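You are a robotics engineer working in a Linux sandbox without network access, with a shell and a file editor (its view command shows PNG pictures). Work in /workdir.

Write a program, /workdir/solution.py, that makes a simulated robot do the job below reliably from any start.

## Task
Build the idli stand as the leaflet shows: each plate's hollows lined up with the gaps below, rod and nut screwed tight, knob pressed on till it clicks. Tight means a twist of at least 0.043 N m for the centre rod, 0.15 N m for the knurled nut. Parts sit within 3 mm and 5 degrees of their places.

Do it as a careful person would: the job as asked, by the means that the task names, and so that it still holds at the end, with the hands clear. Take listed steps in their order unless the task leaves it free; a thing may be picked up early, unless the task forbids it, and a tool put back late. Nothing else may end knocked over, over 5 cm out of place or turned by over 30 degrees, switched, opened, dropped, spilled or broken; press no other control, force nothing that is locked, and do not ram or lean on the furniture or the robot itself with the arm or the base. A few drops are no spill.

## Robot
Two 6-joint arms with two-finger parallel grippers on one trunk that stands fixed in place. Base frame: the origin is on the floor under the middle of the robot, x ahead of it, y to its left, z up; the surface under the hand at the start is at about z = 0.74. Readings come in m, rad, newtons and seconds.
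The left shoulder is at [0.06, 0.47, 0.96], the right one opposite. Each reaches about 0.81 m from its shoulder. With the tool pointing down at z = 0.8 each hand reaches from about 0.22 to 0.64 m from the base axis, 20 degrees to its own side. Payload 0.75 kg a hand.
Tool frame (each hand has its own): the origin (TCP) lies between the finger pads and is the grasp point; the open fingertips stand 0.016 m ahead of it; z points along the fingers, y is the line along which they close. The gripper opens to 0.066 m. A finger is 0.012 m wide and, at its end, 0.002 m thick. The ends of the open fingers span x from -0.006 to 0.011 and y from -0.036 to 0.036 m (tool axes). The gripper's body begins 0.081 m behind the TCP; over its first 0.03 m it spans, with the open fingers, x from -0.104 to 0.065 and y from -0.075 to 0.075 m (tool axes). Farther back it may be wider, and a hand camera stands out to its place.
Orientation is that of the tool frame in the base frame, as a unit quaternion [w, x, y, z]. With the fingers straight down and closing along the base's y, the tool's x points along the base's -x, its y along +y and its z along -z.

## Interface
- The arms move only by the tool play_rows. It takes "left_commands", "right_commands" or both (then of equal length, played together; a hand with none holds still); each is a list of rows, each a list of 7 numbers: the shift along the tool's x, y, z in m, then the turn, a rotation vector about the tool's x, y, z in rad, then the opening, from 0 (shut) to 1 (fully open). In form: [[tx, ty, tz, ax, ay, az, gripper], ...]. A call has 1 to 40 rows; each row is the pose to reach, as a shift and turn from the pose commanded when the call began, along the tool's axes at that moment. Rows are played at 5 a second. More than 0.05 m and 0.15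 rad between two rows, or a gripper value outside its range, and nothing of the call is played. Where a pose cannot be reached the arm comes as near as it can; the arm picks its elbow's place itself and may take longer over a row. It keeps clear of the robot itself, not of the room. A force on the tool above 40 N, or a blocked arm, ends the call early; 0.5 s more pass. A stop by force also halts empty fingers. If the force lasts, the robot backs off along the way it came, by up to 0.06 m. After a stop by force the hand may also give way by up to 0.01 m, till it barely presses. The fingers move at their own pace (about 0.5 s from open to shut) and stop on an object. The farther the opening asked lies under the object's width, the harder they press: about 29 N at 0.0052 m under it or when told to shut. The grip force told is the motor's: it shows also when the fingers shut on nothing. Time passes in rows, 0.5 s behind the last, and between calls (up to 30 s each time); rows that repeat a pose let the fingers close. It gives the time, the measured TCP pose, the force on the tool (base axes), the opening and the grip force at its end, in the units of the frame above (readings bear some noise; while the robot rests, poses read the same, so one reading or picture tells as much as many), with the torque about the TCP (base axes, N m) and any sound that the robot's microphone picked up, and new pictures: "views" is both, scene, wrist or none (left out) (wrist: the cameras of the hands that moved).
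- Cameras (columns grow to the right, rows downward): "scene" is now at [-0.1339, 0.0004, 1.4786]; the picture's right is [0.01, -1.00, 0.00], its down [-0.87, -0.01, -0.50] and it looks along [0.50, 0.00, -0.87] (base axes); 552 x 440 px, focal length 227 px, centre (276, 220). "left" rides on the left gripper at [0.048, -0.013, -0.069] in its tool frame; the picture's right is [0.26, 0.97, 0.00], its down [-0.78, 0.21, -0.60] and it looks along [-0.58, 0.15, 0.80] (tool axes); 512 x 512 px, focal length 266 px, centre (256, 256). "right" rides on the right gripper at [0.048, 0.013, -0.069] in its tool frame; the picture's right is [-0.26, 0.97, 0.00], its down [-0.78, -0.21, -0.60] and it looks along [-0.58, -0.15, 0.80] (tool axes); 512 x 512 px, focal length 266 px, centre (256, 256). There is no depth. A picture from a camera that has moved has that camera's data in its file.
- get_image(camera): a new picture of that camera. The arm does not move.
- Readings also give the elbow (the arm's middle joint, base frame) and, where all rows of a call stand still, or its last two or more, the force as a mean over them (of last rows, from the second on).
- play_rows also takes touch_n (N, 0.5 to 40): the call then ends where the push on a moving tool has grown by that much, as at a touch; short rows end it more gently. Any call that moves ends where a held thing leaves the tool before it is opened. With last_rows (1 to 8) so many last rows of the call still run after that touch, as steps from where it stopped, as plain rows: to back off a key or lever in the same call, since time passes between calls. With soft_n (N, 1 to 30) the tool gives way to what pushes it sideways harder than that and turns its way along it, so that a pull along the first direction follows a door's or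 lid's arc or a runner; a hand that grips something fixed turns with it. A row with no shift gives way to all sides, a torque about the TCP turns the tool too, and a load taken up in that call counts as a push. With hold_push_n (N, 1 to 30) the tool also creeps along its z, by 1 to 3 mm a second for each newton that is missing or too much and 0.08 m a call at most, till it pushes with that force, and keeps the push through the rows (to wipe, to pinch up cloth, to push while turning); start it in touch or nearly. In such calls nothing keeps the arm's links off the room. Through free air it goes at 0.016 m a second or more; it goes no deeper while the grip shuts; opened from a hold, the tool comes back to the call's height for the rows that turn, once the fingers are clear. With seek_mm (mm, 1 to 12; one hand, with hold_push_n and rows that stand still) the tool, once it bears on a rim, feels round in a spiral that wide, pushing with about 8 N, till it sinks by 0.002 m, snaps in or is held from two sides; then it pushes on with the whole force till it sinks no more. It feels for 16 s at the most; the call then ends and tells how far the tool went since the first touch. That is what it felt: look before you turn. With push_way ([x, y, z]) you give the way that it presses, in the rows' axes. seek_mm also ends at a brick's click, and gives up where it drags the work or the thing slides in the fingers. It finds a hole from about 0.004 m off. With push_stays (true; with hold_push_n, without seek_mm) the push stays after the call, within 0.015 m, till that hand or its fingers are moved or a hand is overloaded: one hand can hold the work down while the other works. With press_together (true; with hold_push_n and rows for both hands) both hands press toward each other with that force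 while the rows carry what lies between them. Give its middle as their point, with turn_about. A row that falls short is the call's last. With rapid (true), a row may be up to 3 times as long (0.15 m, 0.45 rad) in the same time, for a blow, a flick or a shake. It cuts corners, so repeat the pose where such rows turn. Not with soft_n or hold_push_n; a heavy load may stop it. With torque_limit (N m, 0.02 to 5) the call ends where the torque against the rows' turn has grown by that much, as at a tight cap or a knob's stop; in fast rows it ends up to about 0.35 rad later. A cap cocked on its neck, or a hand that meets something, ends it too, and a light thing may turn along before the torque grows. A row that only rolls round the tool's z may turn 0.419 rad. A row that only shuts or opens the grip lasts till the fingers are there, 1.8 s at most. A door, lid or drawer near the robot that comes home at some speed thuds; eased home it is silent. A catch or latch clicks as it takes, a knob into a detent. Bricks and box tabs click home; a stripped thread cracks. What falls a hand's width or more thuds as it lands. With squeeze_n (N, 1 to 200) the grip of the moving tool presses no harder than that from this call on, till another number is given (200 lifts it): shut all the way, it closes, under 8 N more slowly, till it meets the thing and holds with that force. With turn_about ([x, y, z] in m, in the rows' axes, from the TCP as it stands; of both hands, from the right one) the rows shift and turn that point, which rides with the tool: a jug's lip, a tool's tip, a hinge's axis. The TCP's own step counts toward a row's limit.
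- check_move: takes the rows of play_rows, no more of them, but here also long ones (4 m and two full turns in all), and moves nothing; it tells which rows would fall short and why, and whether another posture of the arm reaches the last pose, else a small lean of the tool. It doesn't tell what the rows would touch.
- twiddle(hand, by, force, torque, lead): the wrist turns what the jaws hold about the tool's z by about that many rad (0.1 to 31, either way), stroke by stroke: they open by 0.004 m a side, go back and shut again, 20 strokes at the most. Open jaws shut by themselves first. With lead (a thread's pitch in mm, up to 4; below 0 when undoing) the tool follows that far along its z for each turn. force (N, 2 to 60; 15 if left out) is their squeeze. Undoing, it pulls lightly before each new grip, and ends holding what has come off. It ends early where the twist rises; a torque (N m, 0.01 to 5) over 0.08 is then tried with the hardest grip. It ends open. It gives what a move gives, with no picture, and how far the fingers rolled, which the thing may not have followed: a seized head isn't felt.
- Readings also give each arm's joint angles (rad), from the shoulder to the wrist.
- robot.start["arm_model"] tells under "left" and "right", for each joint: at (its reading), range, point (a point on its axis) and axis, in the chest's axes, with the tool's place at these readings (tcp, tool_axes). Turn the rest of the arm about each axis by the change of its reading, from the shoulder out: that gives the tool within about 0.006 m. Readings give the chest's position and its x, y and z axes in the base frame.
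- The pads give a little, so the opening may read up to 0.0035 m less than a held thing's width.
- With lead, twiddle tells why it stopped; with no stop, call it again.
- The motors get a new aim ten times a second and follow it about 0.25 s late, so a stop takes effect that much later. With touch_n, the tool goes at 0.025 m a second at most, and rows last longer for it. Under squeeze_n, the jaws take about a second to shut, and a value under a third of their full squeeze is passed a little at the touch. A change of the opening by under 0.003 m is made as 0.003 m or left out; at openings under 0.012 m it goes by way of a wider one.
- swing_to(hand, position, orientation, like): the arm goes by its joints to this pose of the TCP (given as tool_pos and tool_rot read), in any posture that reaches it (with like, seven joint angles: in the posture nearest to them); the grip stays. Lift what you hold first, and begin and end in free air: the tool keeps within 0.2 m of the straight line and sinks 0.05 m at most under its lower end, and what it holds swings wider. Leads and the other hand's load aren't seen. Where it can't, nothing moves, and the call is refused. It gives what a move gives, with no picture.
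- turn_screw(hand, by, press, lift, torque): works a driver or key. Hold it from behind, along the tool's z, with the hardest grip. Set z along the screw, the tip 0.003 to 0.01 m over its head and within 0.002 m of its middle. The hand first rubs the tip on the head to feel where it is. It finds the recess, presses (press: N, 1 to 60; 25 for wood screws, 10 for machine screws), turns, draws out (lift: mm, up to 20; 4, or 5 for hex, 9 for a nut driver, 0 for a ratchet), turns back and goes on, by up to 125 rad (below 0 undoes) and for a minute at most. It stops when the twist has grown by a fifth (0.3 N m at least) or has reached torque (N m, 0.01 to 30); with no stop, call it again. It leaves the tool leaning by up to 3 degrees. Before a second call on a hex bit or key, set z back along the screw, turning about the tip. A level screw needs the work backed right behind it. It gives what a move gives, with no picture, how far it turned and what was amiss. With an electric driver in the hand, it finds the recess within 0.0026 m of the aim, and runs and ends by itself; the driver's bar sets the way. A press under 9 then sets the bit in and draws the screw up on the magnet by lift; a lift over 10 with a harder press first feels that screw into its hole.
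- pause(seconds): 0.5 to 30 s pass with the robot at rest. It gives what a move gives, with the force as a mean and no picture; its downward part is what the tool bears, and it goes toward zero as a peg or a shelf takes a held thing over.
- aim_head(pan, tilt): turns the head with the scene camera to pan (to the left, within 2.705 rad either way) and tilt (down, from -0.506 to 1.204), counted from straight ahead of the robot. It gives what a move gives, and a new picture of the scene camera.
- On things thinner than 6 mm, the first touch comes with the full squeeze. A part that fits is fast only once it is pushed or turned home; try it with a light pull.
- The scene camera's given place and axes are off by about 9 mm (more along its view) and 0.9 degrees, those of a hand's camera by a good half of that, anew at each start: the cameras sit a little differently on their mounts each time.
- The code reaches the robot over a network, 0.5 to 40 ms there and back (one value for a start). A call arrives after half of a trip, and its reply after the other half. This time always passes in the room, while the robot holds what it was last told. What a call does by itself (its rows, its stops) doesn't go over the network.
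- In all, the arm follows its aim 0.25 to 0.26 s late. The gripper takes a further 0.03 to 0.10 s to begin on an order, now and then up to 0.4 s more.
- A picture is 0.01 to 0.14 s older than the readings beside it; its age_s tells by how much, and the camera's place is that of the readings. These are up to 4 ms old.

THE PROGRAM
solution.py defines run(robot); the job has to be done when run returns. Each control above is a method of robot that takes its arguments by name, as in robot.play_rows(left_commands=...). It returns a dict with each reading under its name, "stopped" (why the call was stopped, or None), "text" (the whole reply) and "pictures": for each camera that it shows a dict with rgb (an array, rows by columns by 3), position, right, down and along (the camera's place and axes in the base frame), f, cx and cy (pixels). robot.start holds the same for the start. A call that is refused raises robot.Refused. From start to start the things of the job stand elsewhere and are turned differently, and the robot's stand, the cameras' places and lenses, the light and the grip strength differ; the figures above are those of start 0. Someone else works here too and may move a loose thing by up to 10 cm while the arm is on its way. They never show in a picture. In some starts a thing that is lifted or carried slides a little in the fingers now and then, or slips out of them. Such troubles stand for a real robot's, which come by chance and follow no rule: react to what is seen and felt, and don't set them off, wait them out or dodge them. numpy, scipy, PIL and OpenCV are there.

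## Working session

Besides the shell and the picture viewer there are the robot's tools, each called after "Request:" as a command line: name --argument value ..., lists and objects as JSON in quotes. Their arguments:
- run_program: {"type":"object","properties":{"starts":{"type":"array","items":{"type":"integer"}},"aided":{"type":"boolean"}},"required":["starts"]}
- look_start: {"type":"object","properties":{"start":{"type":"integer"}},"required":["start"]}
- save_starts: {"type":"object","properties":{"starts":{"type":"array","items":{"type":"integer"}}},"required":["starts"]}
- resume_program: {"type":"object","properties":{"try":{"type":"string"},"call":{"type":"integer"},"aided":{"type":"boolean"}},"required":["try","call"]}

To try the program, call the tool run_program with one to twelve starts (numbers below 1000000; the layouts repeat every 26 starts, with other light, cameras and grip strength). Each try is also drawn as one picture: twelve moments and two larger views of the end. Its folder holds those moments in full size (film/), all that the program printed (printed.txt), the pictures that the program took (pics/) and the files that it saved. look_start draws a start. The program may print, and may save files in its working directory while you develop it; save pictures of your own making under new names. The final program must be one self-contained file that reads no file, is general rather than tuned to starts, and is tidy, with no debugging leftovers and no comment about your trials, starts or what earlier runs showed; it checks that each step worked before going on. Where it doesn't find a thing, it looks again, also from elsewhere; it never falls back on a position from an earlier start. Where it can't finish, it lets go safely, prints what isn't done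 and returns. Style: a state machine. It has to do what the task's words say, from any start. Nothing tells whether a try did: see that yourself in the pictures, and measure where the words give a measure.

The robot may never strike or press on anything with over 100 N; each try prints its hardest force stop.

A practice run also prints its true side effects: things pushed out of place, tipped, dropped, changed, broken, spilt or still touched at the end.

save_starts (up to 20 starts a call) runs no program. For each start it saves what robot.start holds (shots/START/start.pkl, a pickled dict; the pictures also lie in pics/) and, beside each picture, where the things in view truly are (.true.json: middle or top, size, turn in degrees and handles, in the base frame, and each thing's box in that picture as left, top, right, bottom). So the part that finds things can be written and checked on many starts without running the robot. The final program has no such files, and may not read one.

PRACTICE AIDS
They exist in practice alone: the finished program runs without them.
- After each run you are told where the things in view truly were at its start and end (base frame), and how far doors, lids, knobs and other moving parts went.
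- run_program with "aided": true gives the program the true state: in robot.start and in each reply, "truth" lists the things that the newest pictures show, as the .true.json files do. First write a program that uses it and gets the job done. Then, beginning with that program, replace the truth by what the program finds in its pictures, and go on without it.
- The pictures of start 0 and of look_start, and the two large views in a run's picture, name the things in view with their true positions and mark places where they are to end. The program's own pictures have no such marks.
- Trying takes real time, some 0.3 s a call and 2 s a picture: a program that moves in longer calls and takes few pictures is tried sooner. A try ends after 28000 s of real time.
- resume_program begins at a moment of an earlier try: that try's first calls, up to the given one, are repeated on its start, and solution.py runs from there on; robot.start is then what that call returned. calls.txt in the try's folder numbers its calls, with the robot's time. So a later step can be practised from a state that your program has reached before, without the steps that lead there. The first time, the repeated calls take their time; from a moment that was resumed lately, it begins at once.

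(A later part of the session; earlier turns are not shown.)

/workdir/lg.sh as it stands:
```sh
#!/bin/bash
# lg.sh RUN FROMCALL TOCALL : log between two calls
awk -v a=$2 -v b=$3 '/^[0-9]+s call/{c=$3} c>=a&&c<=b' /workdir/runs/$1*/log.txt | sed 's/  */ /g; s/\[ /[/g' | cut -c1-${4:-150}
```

```bash
cd /workdir && grep -h -B1 " hold " runs/035_start[01267]/log.txt | grep -v "^--" | paste - - | sed 's/  */ /g; s/\[ /[/g' | awk '{print}' | cut -c1-125 | head -70; ./lg.sh 035_start6 221 262 | grep -vE "pic"
```

```text
 pic 24 r	 hold [3.4 -0. 12.8] by [0.1 -0. 0.1] [0. -0.8 0. ] m0.51 ERR [-0.5 -0.6] tt0 z[0.798, 0.813]
 pic 27 r	 hold [3.4 -0. 13.4] by [0.2 -0. 0.1] [0. -1.5 0. ] m0.48 ERR [-0.5 -0.2] tt0 z[0.797, 0.812]
 pic 30 r	 hold [5.5 -0.2 14.3] by [-0.5 -0.2 0.5] [-0.1 0.3 -0.3] m0.44 ERR [-2.1 -0.9] dy0 tt0 z[0.794, 0.823]
 pic 24 r	 hold [5.6 0.1 14.7] by [-0.7 0.1 0.7] [-0.1 -0.6 0.1] m0.64 ERR [-2.2 1.4] dy0 tt0 z[0.794, 0.823]
 pic 29 l	 hold [4.1 0. 13.5] by [0.6 0. 0.5] [-0.1 -0.8 0. ] m0.37 ERR [-2.9 1.4] tt1 z[0.803, 0.988]
 pic 35 l	 hold [6. -0.1 12.9] by [-0.4 -0.1 -0.3] [0.6 -0.8 0.2] m0.16 ERR [-2. 0.2] dy0 tt1 z[0.967, 0.993]
 pic 40 r	 hold [4.9 -0. 14. ] by [-1.4 -0. 1. ] [-0. 3.3 0. ] m0.30 ERR [-0.2 0.9] tt1 z[0.977, 0.993]
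 pic 41 r	 hold [5.8 -0. 14.7] by [0.9 -0. 0.7] [-0. -0.4 -0. ] m0.35 ERR [1. -0.2] tt2 z[0.791, 0.807]
 pic 45 r	 hold [4.3 -0. 11.9] by [-0.3 -0. -0.3] [-0. -0.6 -0. ] m0.36 ERR [-1.1 1.2] tt1 z[0.985, 1.001]
 pic 49 r	 hold [6.5 -0. 12.6] by [0.1 -0. -0. ] [0.3 0. 0.1] m0.33 ERR [-1. 1.] dy0 tt2 z[0.967, 0.997]
 pic 50 r	 hold [10. -0. 15.7] by [3.5 0. 3.1] [-0.7 -0.1 -0.7] m0.40 ERR [1.2 2. ] dy0 tt2 z[0.782, 0.812]
 pic 54 l	 hold [6.5 0.1 13.8] by [0.3 0.1 0.1] [0.1 0.1 0. ] m0.46 ERR [-2. 0.] dy0 tt1 z[0.969, 0.995]
 pic 59 r	 hold [5. -0. 11.8] by [-0.3 -0. -0.8] [0. -0.4 -0. ] m0.35 ERR [-1.3 0.9] tt0 z[0.98, 0.995]
 pic 60 r	 hold [4.9 -0. 12.4] by [-0. 0. 0.6] [0. 0. 0.] m0.21 ERR [-0.5 0.8] tt1 z[0.795, 0.811]
 pic 89 r	 hold [5.5 -0.1 12.8] by [-0.2 -0.1 0.4] [-0. -0.6 0. ] m0.29 ERR [-0.9 1.2] tt1 z[0.988, 1.003]
 pic 90 r	 hold [6.9 -0.2 14.5] by [1.4 -0.1 1.7] [0. 1.2 0. ] m0.43 ERR [-0.4 -0.4] tt1 z[0.797, 0.812]
 pic 94 r	 hold [4.5 -0. 11.2] by [-0.2 -0. -0.8] [0. -0.5 -0. ] m0.37 ERR [-1.3 1.4] tt0 z[0.977, 0.993]
 pic 98 r	 hold [6.2 -0.1 14. ] by [-0.4 -0.1 0.5] [0. -0.1 0.1] m0.14 ERR [-1.4 0.8] dy0 tt0 z[0.968, 0.993]
 pic 102 r	 hold [3.9 -0.1 13.2] by [-1.1 -0.1 0.8] [-0. 1.6 0. ] m0.35 ERR [-1. 0.6] tt1 z[0.988, 1.003]
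 pic 107 l	 hold [5.1 0.1 14.1] by [-0. 0.1 0.3] [0.1 -0.1 0.3] m0.67 ERR [-1.9 0.8] dy1 tt0 z[0.967, 0.992]
 pic 112 r	 hold [5.8 -0.1 14.2] by [0.3 -0.1 1.4] [0. -1.7 -0. ] m0.41 ERR [-1.5 0.9] tt1 z[0.98, 0.996]
 pic 116 r	 hold [1.7 0. 11.2] by [-4.1 0. -2.8] [-0.5 11.8 -0.3] m-0.09 ERR [-1.8 1.5] dy1 tt1 z[0.969, 0.995]
 pic 24 l	 hold [5.3 0. 13.6] by [-2. 0. -3.3] [-0. -1. -0.] m0.58 ERR [-5.5 3.6] tt0 z[0.802, 0.817]
 pic 27 r	 hold [4.7 -0.2 14.4] by [-0.1 -0.2 0.3] [-0.3 -1.3 -0.9] m0.36 ERR [-2.6 3.5] dy0 tt1 z[0.791, 0.821]
 pic 32 l	 hold [2.5 -0. 12.2] by [-0.8 -0. -0. ] [-0. -0.1 -0. ] m0.24 ERR [-2.9 3.8] tt0 z[0.805, 0.99]
 pic 39 l	 hold [6.7 0.1 13.6] by [-0.4 0.1 0.1] [-2.3 0.1 -1.7] m0.31 ERR [-3.6 3. ] dy1 tt1 z[0.967, 0.994]
 pic 43 l	 hold [5.8 -0. 11.9] by [-0.4 -0. -1.1] [0. 2. -0.] m0.16 ERR [-2.6 3.2] tt0 z[0.979, 0.994]
 pic 47 l	 hold [6. -0. 13.4] by [-0.1 -0. 0.4] [3.7 -0.2 2.9] m0.28 ERR [-2.9 3.2] dy1 tt0 z[0.966, 0.991]
 pic 52 r	 hold [4.6 -0. 13.2] by [-0.8 -0. -0.2] [0. -0.3 0. ] m0.28 ERR [-2.3 3.8] tt0 z[0.98, 0.996]
 pic 81 r	 hold [4.6 -0. 14.3] by [-0.2 -0. -0.1] [9. -0.4 12. ] m0.44 ERR [-2.7 3.4] dy1 tt0 z[0.967, 0.991]
 pic 85 r	 hold [4.6 -0.1 12.5] by [-0.4 -0.1 0.2] [0. -0.2 0. ] m0.37 ERR [-2.1 3.9] tt0 z[0.981, 0.996]
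 pic 90 l	 hold [5.3 0. 14.7] by [0.1 0. 0.2] [-0.2 -0.1 -0.1] m0.67 ERR [-3.5 3.1] dy1 tt0 z[0.968, 0.993]
 pic 95 r	 hold [3.5 -0. 12.3] by [-1.7 -0. 0.2] [0. 0.2 0. ] m0.26 ERR [-2.1 4.8] tt2 z[0.992, 1.007]
 pic 124 r	 hold [5.7 -0.1 14.4] by [-0.1 -0.1 0.8] [2.5 -0. 3.1] m0.46 ERR [-2.9 3.7] dy0 tt1 z[0.966, 0.992]
 pic 125 r	 hold [5.8 0. 14.1] by [0.2 0.1 -0.4] [0.4 3.5 1.3] m0.55 ERR [2.1 4.9] dy1 tt4 z[0.788, 0.826]
 pic 129 r	 hold [6.1 -0.1 14.2] by [0.4 -0.1 0.1] [0.3 0. 0.1] m0.50 ERR [-2.1 3.6] dy1 tt0 z[0.967, 0.993]
 pic 134 l	 hold [3.2 0. 12.8] by [0.6 0. -0.4] [-0. -0.4 -0. ] m0.54 ERR [-4.4 1. ] tt178 z[0.979, 0.995]
 pic 139 r	 hold [3.6 0. 11.3] by [-1.3 0. -0. ] [-0. 2. -0.] m0.13 ERR [-2.1 4.2] tt14 z[0.986, 0.995]
 pic 144 l	 hold [4.4 0.1 12.9] by [-1. 0.1 -0.6] [0. -0.3 0. ] m0.44 ERR [-2.6 2.7] tt0 z[0.981, 0.994]
 pic 150 r	 hold [4.9 -0. 12.2] by [-1.3 -0. 0.5] [0. -1.5 0. ] m0.43 ERR [-1.7 3.5] tt0 z[0.98, 1.007]
 pic 24 r	 hold [3.5 -0. 13.3] by [0. -0. 0.6] [0. -0.5 0. ] m0.58 ERR [1.9 -3.8] tt1 z[0.797, 0.81]
 pic 27 r	 hold [4.1 0. 14.6] by [0. 0. 0.3] [-0. -0.1 0.1] m0.60 ERR [0.2 -2.2] dy0 tt0 z[0.796, 0.824]
 pic 32 l	 hold [3.9 0. 12.6] by [-0.1 0. 0.8] [-0.1 -0.1 -0. ] m0.09 ERR [0.4 -5.1] tt0 z[0.803, 0.988]
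 pic 39 r	 hold [1.1 -0. 10.7] by [-4.7 -0. -2.6] [0. 6.1 0. ] m-0.05 ERR [1.5 -2.7] dy-1 tt0 z[0.968, 0.993]
 pic 40 r	 hold [5.5 -0. 14.2] by [4.4 0. 3.4] [5.1 6. 2.8] m0.02 ERR [1.9 -4.1] dy-15 tt1 z[0.788, 0.815]
 pic 44 l	 hold [6.8 0. 12.2] by [0.6 0. -0.5] [0.3 0.3 0.4] m0.23 ERR [0.2 -5.6] dy0 tt1 z[0.966, 0.993]
 pic 24 r	 hold [3.3 -0.1 14.7] by [0.1 -0.1 0.4] [0. 0.2 -0.2] m0.64 ERR [-4. -5.8] dy-1 tt1 z[0.792, 0.822]
 pic 28 r	 hold [3.5 -0.1 12.9] by [-0.4 -0.1 0.7] [-0. -0.6 -0. ] m0.15 ERR [-3.3 -5.9] tt1 z[0.801, 0.987]
 pic 29 r	 hold [3.5 -0.2 13. ] by [-0.1 -0.1 0.1] [-0. -0. 0.] m0.13 ERR [-2.8 -5.5] tt0 z[0.799, 0.984]
 pic 35 r	 hold [6.3 0. 13.3] by [-0.1 0. 0.3] [-0.3 -0. -0.2] m0.30 ERR [-3.2 -5.2] dy-0 tt0 z[0.968, 0.994]
 pic 64 r	 hold [8.3 -0.1 15.8] by [-1.2 -0.1 0.5] [0. 1.8 0. ] m0.19 ERR [0.3 -2.7] tt36 z[1.021, 1.046]
 pic 65 r	 hold [7.9 -0.2 16.7] by [-0.4 -0.1 0.8] [-0. 1.1 0. ] m0.26 ERR [-2.5 -5.3] tt72 z[0.921, 0.945]
 pic 66 r	 hold [8.1 -0.1 15. ] by [0.2 0. -1.6] [0. -1.9 0. ] m0.32 ERR [-2.4 -7.8] tt136 z[1.142, 1.167]
 pic 67 r	 hold [8.3 -0.2 16. ] by [0.2 -0. 1. ] [-0. 1.5 0. ] m0.30 ERR [0.1 -6.8] tt78 z[0.922, 0.943]
430s call 221 CHOOSE built 2
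 plan right plate [613.1 -404.1 770. ] y0 m0.00 pitch 0.91 cost 1.1 
430s call 221 PICK built 2
 stand foot [326.7 11.1 773.8] y2 m0.61 ERR [0.7 -3.3] dy1 tt0 z[0.752, 0.78]
 saw plate [612. -405.3 768.2] y75 t5@-42 m0.58 ERR [2. -4.3] dy-1 tt5 z[0.743, 0.783]
 saw plate [611.9 -405.3 768. ] y75 t5@-42 m0.47 ERR [1.9 -4.3] dy-1 tt5 z[0.743, 0.783]
 settle [0.5 -1.3 -0. ] 0.4deg
 settle [-0.3 -0.2 0.5] 0.4deg
 grip 0 z781.3 F[-1.8 -1. 4.5] Tz-0.16 gap21.2 fg33.3
478s call 238 THREAD built 2
 hold [1.1 -0. 10.7] by [-4.7 -0. -2.6] [0. 6.1 0. ] m-0.05 ERR [1.5 -2.7] dy-1 tt0 z[0.968, 0.993]
 settle [-0.3 0.1 0.7] 0.3deg
 lower z966.6 True [-0.8 0.6 -1. ] F[0.1 1.8 2.4] Tz-0.19 gap20.8 fg33.5
 lower z940.6 True [-0.7 0.3 -1.1] F[1.5 2.2 3.6] Tz-0.06 gap20.8 fg32.6
 lower z807.6 False [0.5 2.3 0.8] F[-4.5 -10.2 10.3] Tz-0.01 gap20.6 fg33.1
 lower z798.6 False [-0.1 1.6 9.9] F[1.8 5.8 -4.3] Tz-0.06 gap20.6 fg33.4
 !! c262 b2 THREAD: the plate doesn't sit where it belongs
508s call 262 RECOVER built 2
```

```bash
cd /workdir; ls; wc -l src/*.py exp/*.py
```

```text
alltruth.py
build.py
cal1.py
cal2.py
cal3.py
design.py
det.py
dev
dims.py
dv.py
ed.py
exp
fing.py
lg.sh
lib.py
loc.py
lv.py
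m.py
mkcal.py
mkres.py
mont.py
pics
runs
shots
sim.py
site.py.txt
solution.py
src
start0
t.py
v.py
view
    19 src/00_head.py
   125 src/10_kin.py
    58 src/15_view.py
   220 src/20_arm.py
   139 src/30_calib.py
   179 src/35_parts.py
   129 src/37_fit.py
   112 src/38_find.py
    92 src/40_route.py
   236 src/45_plan.py
   108 src/50_hands.py
   374 src/60_job.py
    10 exp/cal.py
    22 exp/close.py
    29 exp/collect.py
    89 exp/common.py
    20 exp/ctl.py
    22 exp/e1.py
    20 exp/e2.py
    93 exp/log.py
    30 exp/pl.py
     1 exp/res.py
    18 exp/rod.py
    10 exp/step.py
    17 exp/tw.py
     1 exp/v.py
  2173 total
```

```bash
cd /workdir; cat src/00_head.py src/10_kin.py src/15_view.py src/20_arm.py
```

```text
"""Builds the idli stand of the leaflet with two soft-jointed arms."""
import contextlib
import copy
import itertools
from dataclasses import dataclass
from enum import Enum, auto

import cv2
import numpy as np
from scipy import ndimage
from scipy.optimize import least_squares
from scipy.spatial.transform import Rotation

MM = 1e-3
DEG = np.pi / 180
UP = np.array([0.0, 0.0, 1.0])
SIDES = ("left", "right")


# ---------------------------------------------------------------- geometry

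def unit(v):
    return v / (np.linalg.norm(v, axis=-1, keepdims=True) + 1e-12)


def wrap(angle, period=2 * np.pi):
    return (angle + period / 2) % period - period / 2


def rot_y(a):
    c, s = np.cos(a), np.sin(a)
    return np.array([[c, 0, s], [0, 1, 0], [-s, 0, c]])


def rot_z(a):
    c, s = np.cos(a), np.sin(a)
    return np.array([[c, -s, 0], [s, c, 0], [0, 0, 1]])


def rot_of(vector):
    return cv2.Rodrigues(np.asarray(vector, float))[0]


def vector_of(rot):
    return Rotation.from_matrix(rot).as_rotvec()


def angle_between(a, b):
    return float(np.arccos(np.clip(unit(a) @ unit(b), -1, 1)))


def turn_onto(a, b):
    """The smallest rotation that takes direction a to direction b."""
    return rot_of(unit(np.cross(a, b)) * angle_between(a, b))


def heading(angle):
    return np.array([np.cos(angle), np.sin(angle), 0.0])


def bearing(v):
    return float(np.arctan2(v[1], v[0]))


def flat(v):
    """Length of the level part of v."""
    return np.hypot(v[..., 0], v[..., 1])


def at_height(p, z):
    return np.array([p[0], p[1], z])


def tool_rot(yaw, tilt=0.0, roll=0.0):
    """Fingers down, then tipped by tilt so that they point toward yaw."""
    return rot_z(yaw) @ rot_y(np.pi - tilt) @ rot_z(roll)


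# -------------------------------------------------------------- kinematics

SHOULDER = {"left": np.array([0.06, 0.47, 0.96]), "right": np.array([0.06, -0.47, 0.96])}
JOINT_SIGN = {"left": np.array([-1.0, 1, 1, -1, 1, -1]), "right": np.ones(6)}
UPPER_ARM = np.array([0.05955, 0.0, 0.3])
FOREARM, HAND = 0.3, 0.1997
JOINT_MIN = np.array([-2.9, -1.7, 0.45, -2.6, 0.22, -2.9])   # clear of stops and singularities
JOINT_MAX = np.array([2.9, 1.16, 2.9, 2.6, 2.1, 2.9])


def chain(side, q):
    """Tool position and rotation, and a point and the axis of every joint."""
    a = q * JOINT_SIGN[side]
    base = rot_z(a[0])
    upper = base @ rot_y(a[1])
    fore = upper @ rot_y(a[2])
    rolled = fore @ rot_z(a[3])
    rot = rolled @ rot_y(a[4]) @ rot_z(a[5])
    shoulder = SHOULDER[side]
    elbow = shoulder + upper @ UPPER_ARM
    wrist = elbow + fore[:, 2] * FOREARM
    points = np.array([shoulder, shoulder, elbow, wrist, wrist, wrist])
    axes = np.array([UP, base[:, 1], base[:, 1], fore[:, 2], rolled[:, 1], rot[:, 2]])
    return wrist + rot[:, 2] * HAND, rot, points, axes * JOINT_SIGN[side][:, None]


def forward(side, q):
    return chain(side, q)[:2]


def jacobian(side, q, point=np.zeros(3)):
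    """Motion of a point of the tool, and the tool's turn, per joint."""
    pos, rot, points, axes = chain(side, q)
    return np.vstack([np.cross(axes, pos + rot @ point - points).T, axes.T])


def inverse(side, pos, rot):
    """Joint angles with the elbow up and the wrist bent down; None if out of reach."""
    wrist = pos - rot[:, 2] * HAND - SHOULDER[side]
    upper, crank = np.linalg.norm(UPPER_ARM), np.arctan2(UPPER_ARM[0], UPPER_ARM[2])
    cosine = (wrist @ wrist - upper ** 2 - FOREARM ** 2) / (2 * upper * FOREARM)
    if abs(cosine) > 1:
        return None
    bend = np.arccos(cosine)
    lean = np.arctan2(flat(wrist), wrist[2]) - np.arctan2(FOREARM * np.sin(bend), upper + FOREARM * cosine)
    m = (rot_z(bearing(wrist)) @ rot_y(lean + bend)).T @ rot
    q = [bearing(wrist), lean - crank, bend + crank, np.arctan2(m[1, 2], m[0, 2]),
         np.arccos(np.clip(m[2, 2], -1, 1)), np.arctan2(m[2, 1], -m[2, 0])]
    return np.array(q) * JOINT_SIGN[side]


def shoulder_load(side, q):
    """Torque of the arm's own weight about the shoulder, N m."""
    pos, _, points, _ = chain(side, q)
    out = heading(q[0] * JOINT_SIGN[side][0])
    return float((np.array([points[2], points[4], pos]) - points[0]) @ out @ [8.1, 8.1, 3.3])


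def joint_slack(side, q):
    """How far each joint sags under its command, and half the band that friction leaves it."""
    load = shoulder_load(side, q)
    sag = np.array([0, 1.0 + 2.4 * load, 9.0, 0, 1.5, 0]) * 1e-3
    band = np.array([2.2, 4.5 + 1.25 * abs(load), 7.0, 2.5, 3.2, 2.5]) * 1e-3
    return sag, band


# ---------------------------------------------------------------- pictures

def camera_axes(picture):
    u, _, v = np.linalg.svd([picture["right"], picture["down"], picture["along"]])
    return u @ v


def sample(image, pixels):
    """The image's values at these pixel positions."""
    pixels = np.asarray(pixels, np.float32) - 0.5
    grid = pixels.reshape(-1, pixels.shape[-2], 2)
    values = cv2.remap(image, grid[..., 0], grid[..., 1], cv2.INTER_LINEAR, borderMode=cv2.BORDER_REPLICATE)
    return values.reshape(pixels.shape[:-1] + image.shape[2:])


def rising_edges(image, pixels, normals, reach):
    """Along each normal, the offset and the slope of the steepest rise."""
    steps = np.arange(-reach - 1, reach + 1.01, 0.5)
    values = sample(image, pixels[:, None] + normals[:, None] * steps[:, None])
    slopes = values[:, 2:] - values[:, :-2]
    best = slopes[:, 1:-1].argmax(1) + 1
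    before, peak, after = (slopes[np.arange(len(best)), best + k] for k in (-1, 0, 1))
    fraction = np.clip((before - after) / (2 * (before - 2 * peak + after) - 1e-9), -1, 1)
    return steps[best + 1] + 0.5 * fraction, peak


class View:
    """A picture and the pose of its camera."""

    def __init__(self, picture, pos, axes):
        self.rgb = picture["rgb"]
        self.f, self.centre = picture["f"], np.array([picture["cx"], picture["cy"]])
        self.pos, self.axes, self.up = pos, axes, UP
        self.arm = self.q = self.hidden = None
        self.maps = {}

    def project(self, points):
        local = (points - self.pos) @ self.axes.T
        return self.centre + self.f * local[..., :2] / np.maximum(local[..., 2:], 1e-3)

    def shows(self, points, margin=3):
        pixels = self.project(points)
        return np.all((pixels > margin) & (pixels < 2 * self.centre - margin), axis=-1)

    def colours(self):
        """The picture without its camera's colour cast."""
        return (self.rgb * self.arm.gains).astype(np.float32)

    def rays(self, pixels):
        level = (np.asarray(pixels) - self.centre) / self.f
        return level @ self.axes[:2] + self.axes[2]

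    def at_level(self, pixels, z):
        """Where the rays through these pixels meet the height z."""
        rays = self.rays(pixels)
        return self.pos + rays * (z - self.pos[2]) / np.minimum(rays[..., 2:], -1e-3)


# -------------------------------------------------------------------- arms

FULL_OPENING = 0.066
JOINT_STIFFNESS = np.array([43, 265, 227, 10.4, 37, 10.4])     # N m per rad


class Trouble(Exception):
    """A step did not go as planned."""


class Arm:
    """One arm, moved in true poses: it makes up for joint offsets, sag and friction."""

    def __init__(self, robot, side):
        self.robot, self.side = robot, side
        self.offsets = np.zeros(6)           # true joint angles less the readings
        self.base_error = np.zeros(6)        # the shoulder's shift and turn, base frame
        self.mount_error = np.zeros(6)       # the camera's shift and turn, tool frame
        self.opening = FULL_OPENING
        self.trim = np.zeros((2, 6))         # learnt corrections to both edges of the friction band
        self.way = np.zeros(6)               # the edge that each joint is on, from -1 to 1
        self.heard = ""                      # the sounds since this was last cleared
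        self.note(robot.start)
        self.aim = self.q.copy()
        self.command = forward(side, self.q)
        camera = robot.start["pictures"][side]
        pos, rot = self.command
        self.mount = rot.T @ (camera["position"] - pos), camera_axes(camera) @ rot
        self.gains = np.ones(3)              # these undo the camera's colour cast

    def note(self, reply):
        """Take in the readings of a reply."""
        side = self.side
        self.reply = reply
        q = np.delete(np.array(reply[side + "_joint angles"]), 2)
        pos, rot = forward(side, q)
        w, x, y, z = reply[side + "_tool_rot"]
        turn = vector_of(Rotation.from_quat([x, y, z, w]).as_matrix() @ rot.T)
        weight = np.r_[[1 / 0.1e-3] * 3, [1 / 0.8e-3] * 3, [1 / 0.8e-3] * 6]
        rows = np.vstack([jacobian(side, q), np.eye(6)]) * weight[:, None]
        miss = np.r_[reply[side + "_tool_pos"] - pos, turn, np.zeros(6)] * weight
        self.q = q + np.linalg.lstsq(rows, miss, rcond=None)[0]
        self.pos, self.rot = self.pose_at(self.q)
        self.gap = reply[side + "_finger_gap"]
        self.heard += str(reply.get("heard", ""))
        return reply

    def links_at(self, q):
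        """At these readings: the true places of the elbow, the wrist and the tool, and the tool's rotation."""
        pos, rot, points, _ = chain(self.side, q + self.offsets)
        tilt, shoulder = rot_of(self.base_error[3:]), SHOULDER[self.side]
        return (np.array([points[2], points[4], pos]) - shoulder) @ tilt.T + shoulder + self.base_error[:3], tilt @ rot

    def pose_at(self, q):
        places, rot = self.links_at(q)
        return places[2], rot

    def joints_for(self, pos, rot):
        """The readings at which the tool truly has this pose; None if out of reach."""
        tilt, shoulder = rot_of(self.base_error[3:]), SHOULDER[self.side]
        q = inverse(self.side, (pos - shoulder - self.base_error[:3]) @ tilt + shoulder, tilt.T @ rot)
        if q is None:
            return None
        q = q - self.offsets
        return q if np.all(q > JOINT_MIN) and np.all(q < JOINT_MAX) else None

    def point(self, local):
        """Where a point that rides with the tool is now."""
        return self.pos + self.rot @ local

    def sync(self):
        """Make the command a known one again, where the arm stands."""
        sag, _ = joint_slack(self.side, self.q)
        q = self.q - sag
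        pos, rot = forward(self.side, q)
        x, y, z, w = Rotation.from_matrix(rot).as_quat()
        with contextlib.suppress(self.robot.Refused):
            self.note(self.robot.swing_to(hand=self.side, position=pos.tolist(), orientation=[w, x, y, z],
                                          like=np.insert(q, 2, 0).tolist()))
        self.command, self.aim = (pos, rot), self.q.copy()
        self.way[:], self.trim[:] = 0, 0

    def send(self, poses, **options):
        """Play commanded poses as rows, split where they are too long."""
        steps = [self.command]
        for pos, rot in poses:
            p0, r0 = steps[-1]
            shift, turn = np.linalg.norm(pos - p0), vector_of(r0.T @ rot)
            most = 0.41 if shift + flat(turn) < 1e-6 else 0.14
            count = int(max(shift / 0.047, np.linalg.norm(turn) / most)) + 1
            steps += [(p0 + (pos - p0) * t, r0 @ rot_of(turn * t)) for t in np.arange(1, count) / count] + [(pos, rot)]
        for first in range(1, len(steps), 40):
            pos, rot = self.command
            rows = [[*(rot.T @ (p - pos)).tolist(), *vector_of(rot.T @ r).tolist(),
                     float(np.clip(self.opening / FULL_OPENING, 0, 1))] for p, r in steps[first:first + 40]]
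            reply = self.note(self.robot.play_rows(**{self.side + "_commands": rows}, **options))
            self.command = steps[first:first + 40][-1]
            if reply["stopped"]:
                self.sync()
                if "torque grew" in reply["text"]:
                    break
                raise Trouble("the %s arm was stopped: %s" % (self.side, reply["stopped"]))
        return reply

    def command_for(self, q):
        sag, band = joint_slack(self.side, q)
        trim = (self.trim[0] * (1 - self.way) + self.trim[1] * (1 + self.way)) / 2
        return forward(self.side, q - sag + band * self.way + trim)

    def follow(self, path, hold=1, **options):
        """Go through these joint readings, one a row."""
        poses = []
        for q in path:
            self.way = np.clip(self.way + (q - self.aim) / 0.6e-3, -1, 1)
            self.aim = q
            poses.append(self.command_for(q))
        return self.send(poses + poses[-1:] * hold, **options)

    def learn(self, gain=0.7):
        """After a move through free air: correct the band's edges by what the joints fell short."""
        miss = gain * np.clip(self.aim - self.q, -0.015, 0.015)
        self.trim[0] += miss * (self.way < -0.99)
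        self.trim[1] += miss * (self.way > 0.99)
        self.aim = self.q.copy()

    def joint_path(self, start, goal, step=0.028):
        """Rows of a move that is straight in the joints."""
        poses = [forward(self.side, start + (goal - start) * t) for t in np.linspace(0, 1, 9)]
        shift = max(np.linalg.norm(a[0] - b[0]) for a, b in zip(poses, poses[1:]))
        turn = max(np.linalg.norm(vector_of(a[1].T @ b[1])) for a, b in zip(poses, poses[1:]))
        count = int(8 * max(shift / step, turn / (3.4 * step), np.abs(goal - start).max() / (40 * step))) + 1
        return [start + (goal - start) * (k + 1) / count for k in range(count)]

    def line_path(self, start, pos, rot, step=0.02):
        """Rows of a straight move of the tool; None if it leaves the reach."""
        p0, r0 = self.pose_at(start)
        turn = vector_of(r0.T @ rot)
        count = int(max(np.linalg.norm(pos - p0) / step, np.linalg.norm(turn) / (4 * step))) + 1
        path = [start]
        for t in np.arange(1, count + 1) / count:
            q = self.joints_for(p0 + (pos - p0) * t, r0 @ rot_of(turn * t))
                return None
            path.append(q)
        return path[1:]

    def line(self, pos, rot, step=0.02, hold=1, free=True, **options):
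        path = self.line_path(self.aim, pos, rot, step)
        if path is None:
            raise Trouble("a straight move is out of reach")
        reply = self.follow(path, hold, **options)
        if free:
            self.learn()
        return reply

    def settle(self, pos, rot, within=(0.6 * MM, 0.6 * MM, 1.0 * MM), point=np.zeros(3), tries=8):
        """Bring the tool, and this point of it above all, onto a pose by small steps that spare reversals."""
        within, pos = np.asarray(within), pos + rot @ point
        for _ in range(tries):
            miss = pos - self.point(point)
            if np.all(np.abs(miss) < within):
                break
            weight = np.r_[2 / within, [1 / (0.5 * DEG)] * 3]
            rows = jacobian(self.side, self.q + self.offsets, point) * weight[:, None]
            wanted = np.r_[miss, vector_of(rot @ self.rot.T)] * weight
            ease = np.full(6, 10e-3)
            band = joint_slack(self.side, self.q)[1]
            for _ in range(3):
                step = np.linalg.lstsq(np.vstack([rows, np.diag(1 / ease)]), np.r_[wanted, np.zeros(6)], rcond=None)[0]
                ease = np.where(step * self.way < 0, np.minimum(ease, 2e-5 / band), ease)
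            moving = np.abs(step) > 0.5e-3
            turned = moving & (np.sign(step) != self.way)
            self.way = np.where(moving, np.sign(step), self.way)
            self.trim[(self.way > 0).astype(int), range(6)] -= 0.1 * band * self.way * turned
            self.aim = self.q + step * moving
            self.follow([self.aim])
            self.learn()
        return pos - self.point(point)

    def grip(self, opening, rows=3, **options):
        self.opening = opening
        return self.send([self.command] * rows, **options)

    def bear_down(self, force, q):
        """Stay at these readings and press down on what the tool holds or touches."""
        sag, band = joint_slack(self.side, q)
        lean = jacobian(self.side, q + self.offsets)[:3].T @ (-force * UP) / JOINT_STIFFNESS
        lean[1] += band[1] * (force > 0)
        self.way[:], self.aim = 0, q.copy()
        return self.send([forward(self.side, q - sag + self.trim.mean(0) * [0, 1, 1, 0, 0, 0] + lean)] * 2)

    @property
    def rolled(self):
        """How far the wrist is rolled; more screws in."""
        return self.q[5] * JOINT_SIGN[self.side][5]

    def roll(self, angle, step=0.4, **options):
        pos, rot = self.command
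        count = int(abs(angle) / step) + 1
        reply = self.send([(pos, rot @ rot_z(angle * (k + 1) / count)) for k in range(count)], **options)
        self.aim = np.r_[self.aim[:5], self.q[5]]
        return reply

    def camera_at(self, q):
        pos, rot = self.pose_at(q)
        place, axes = self.camera_in_tool()
        return pos + rot @ place, axes @ rot.T

    def camera_in_tool(self):
        return self.mount[0] + self.mount_error[:3], rot_of(self.mount_error[3:]) @ self.mount[1]

    def look(self):
        """Hold still and take a picture."""
        picture = self.send([self.command], views="wrist")["pictures"][self.side]
        view = View(picture, *self.camera_at(self.q))
        view.arm, view.q = self, self.q.copy()
        view.hidden = finger_mask(view, self.gap)
        return view
```

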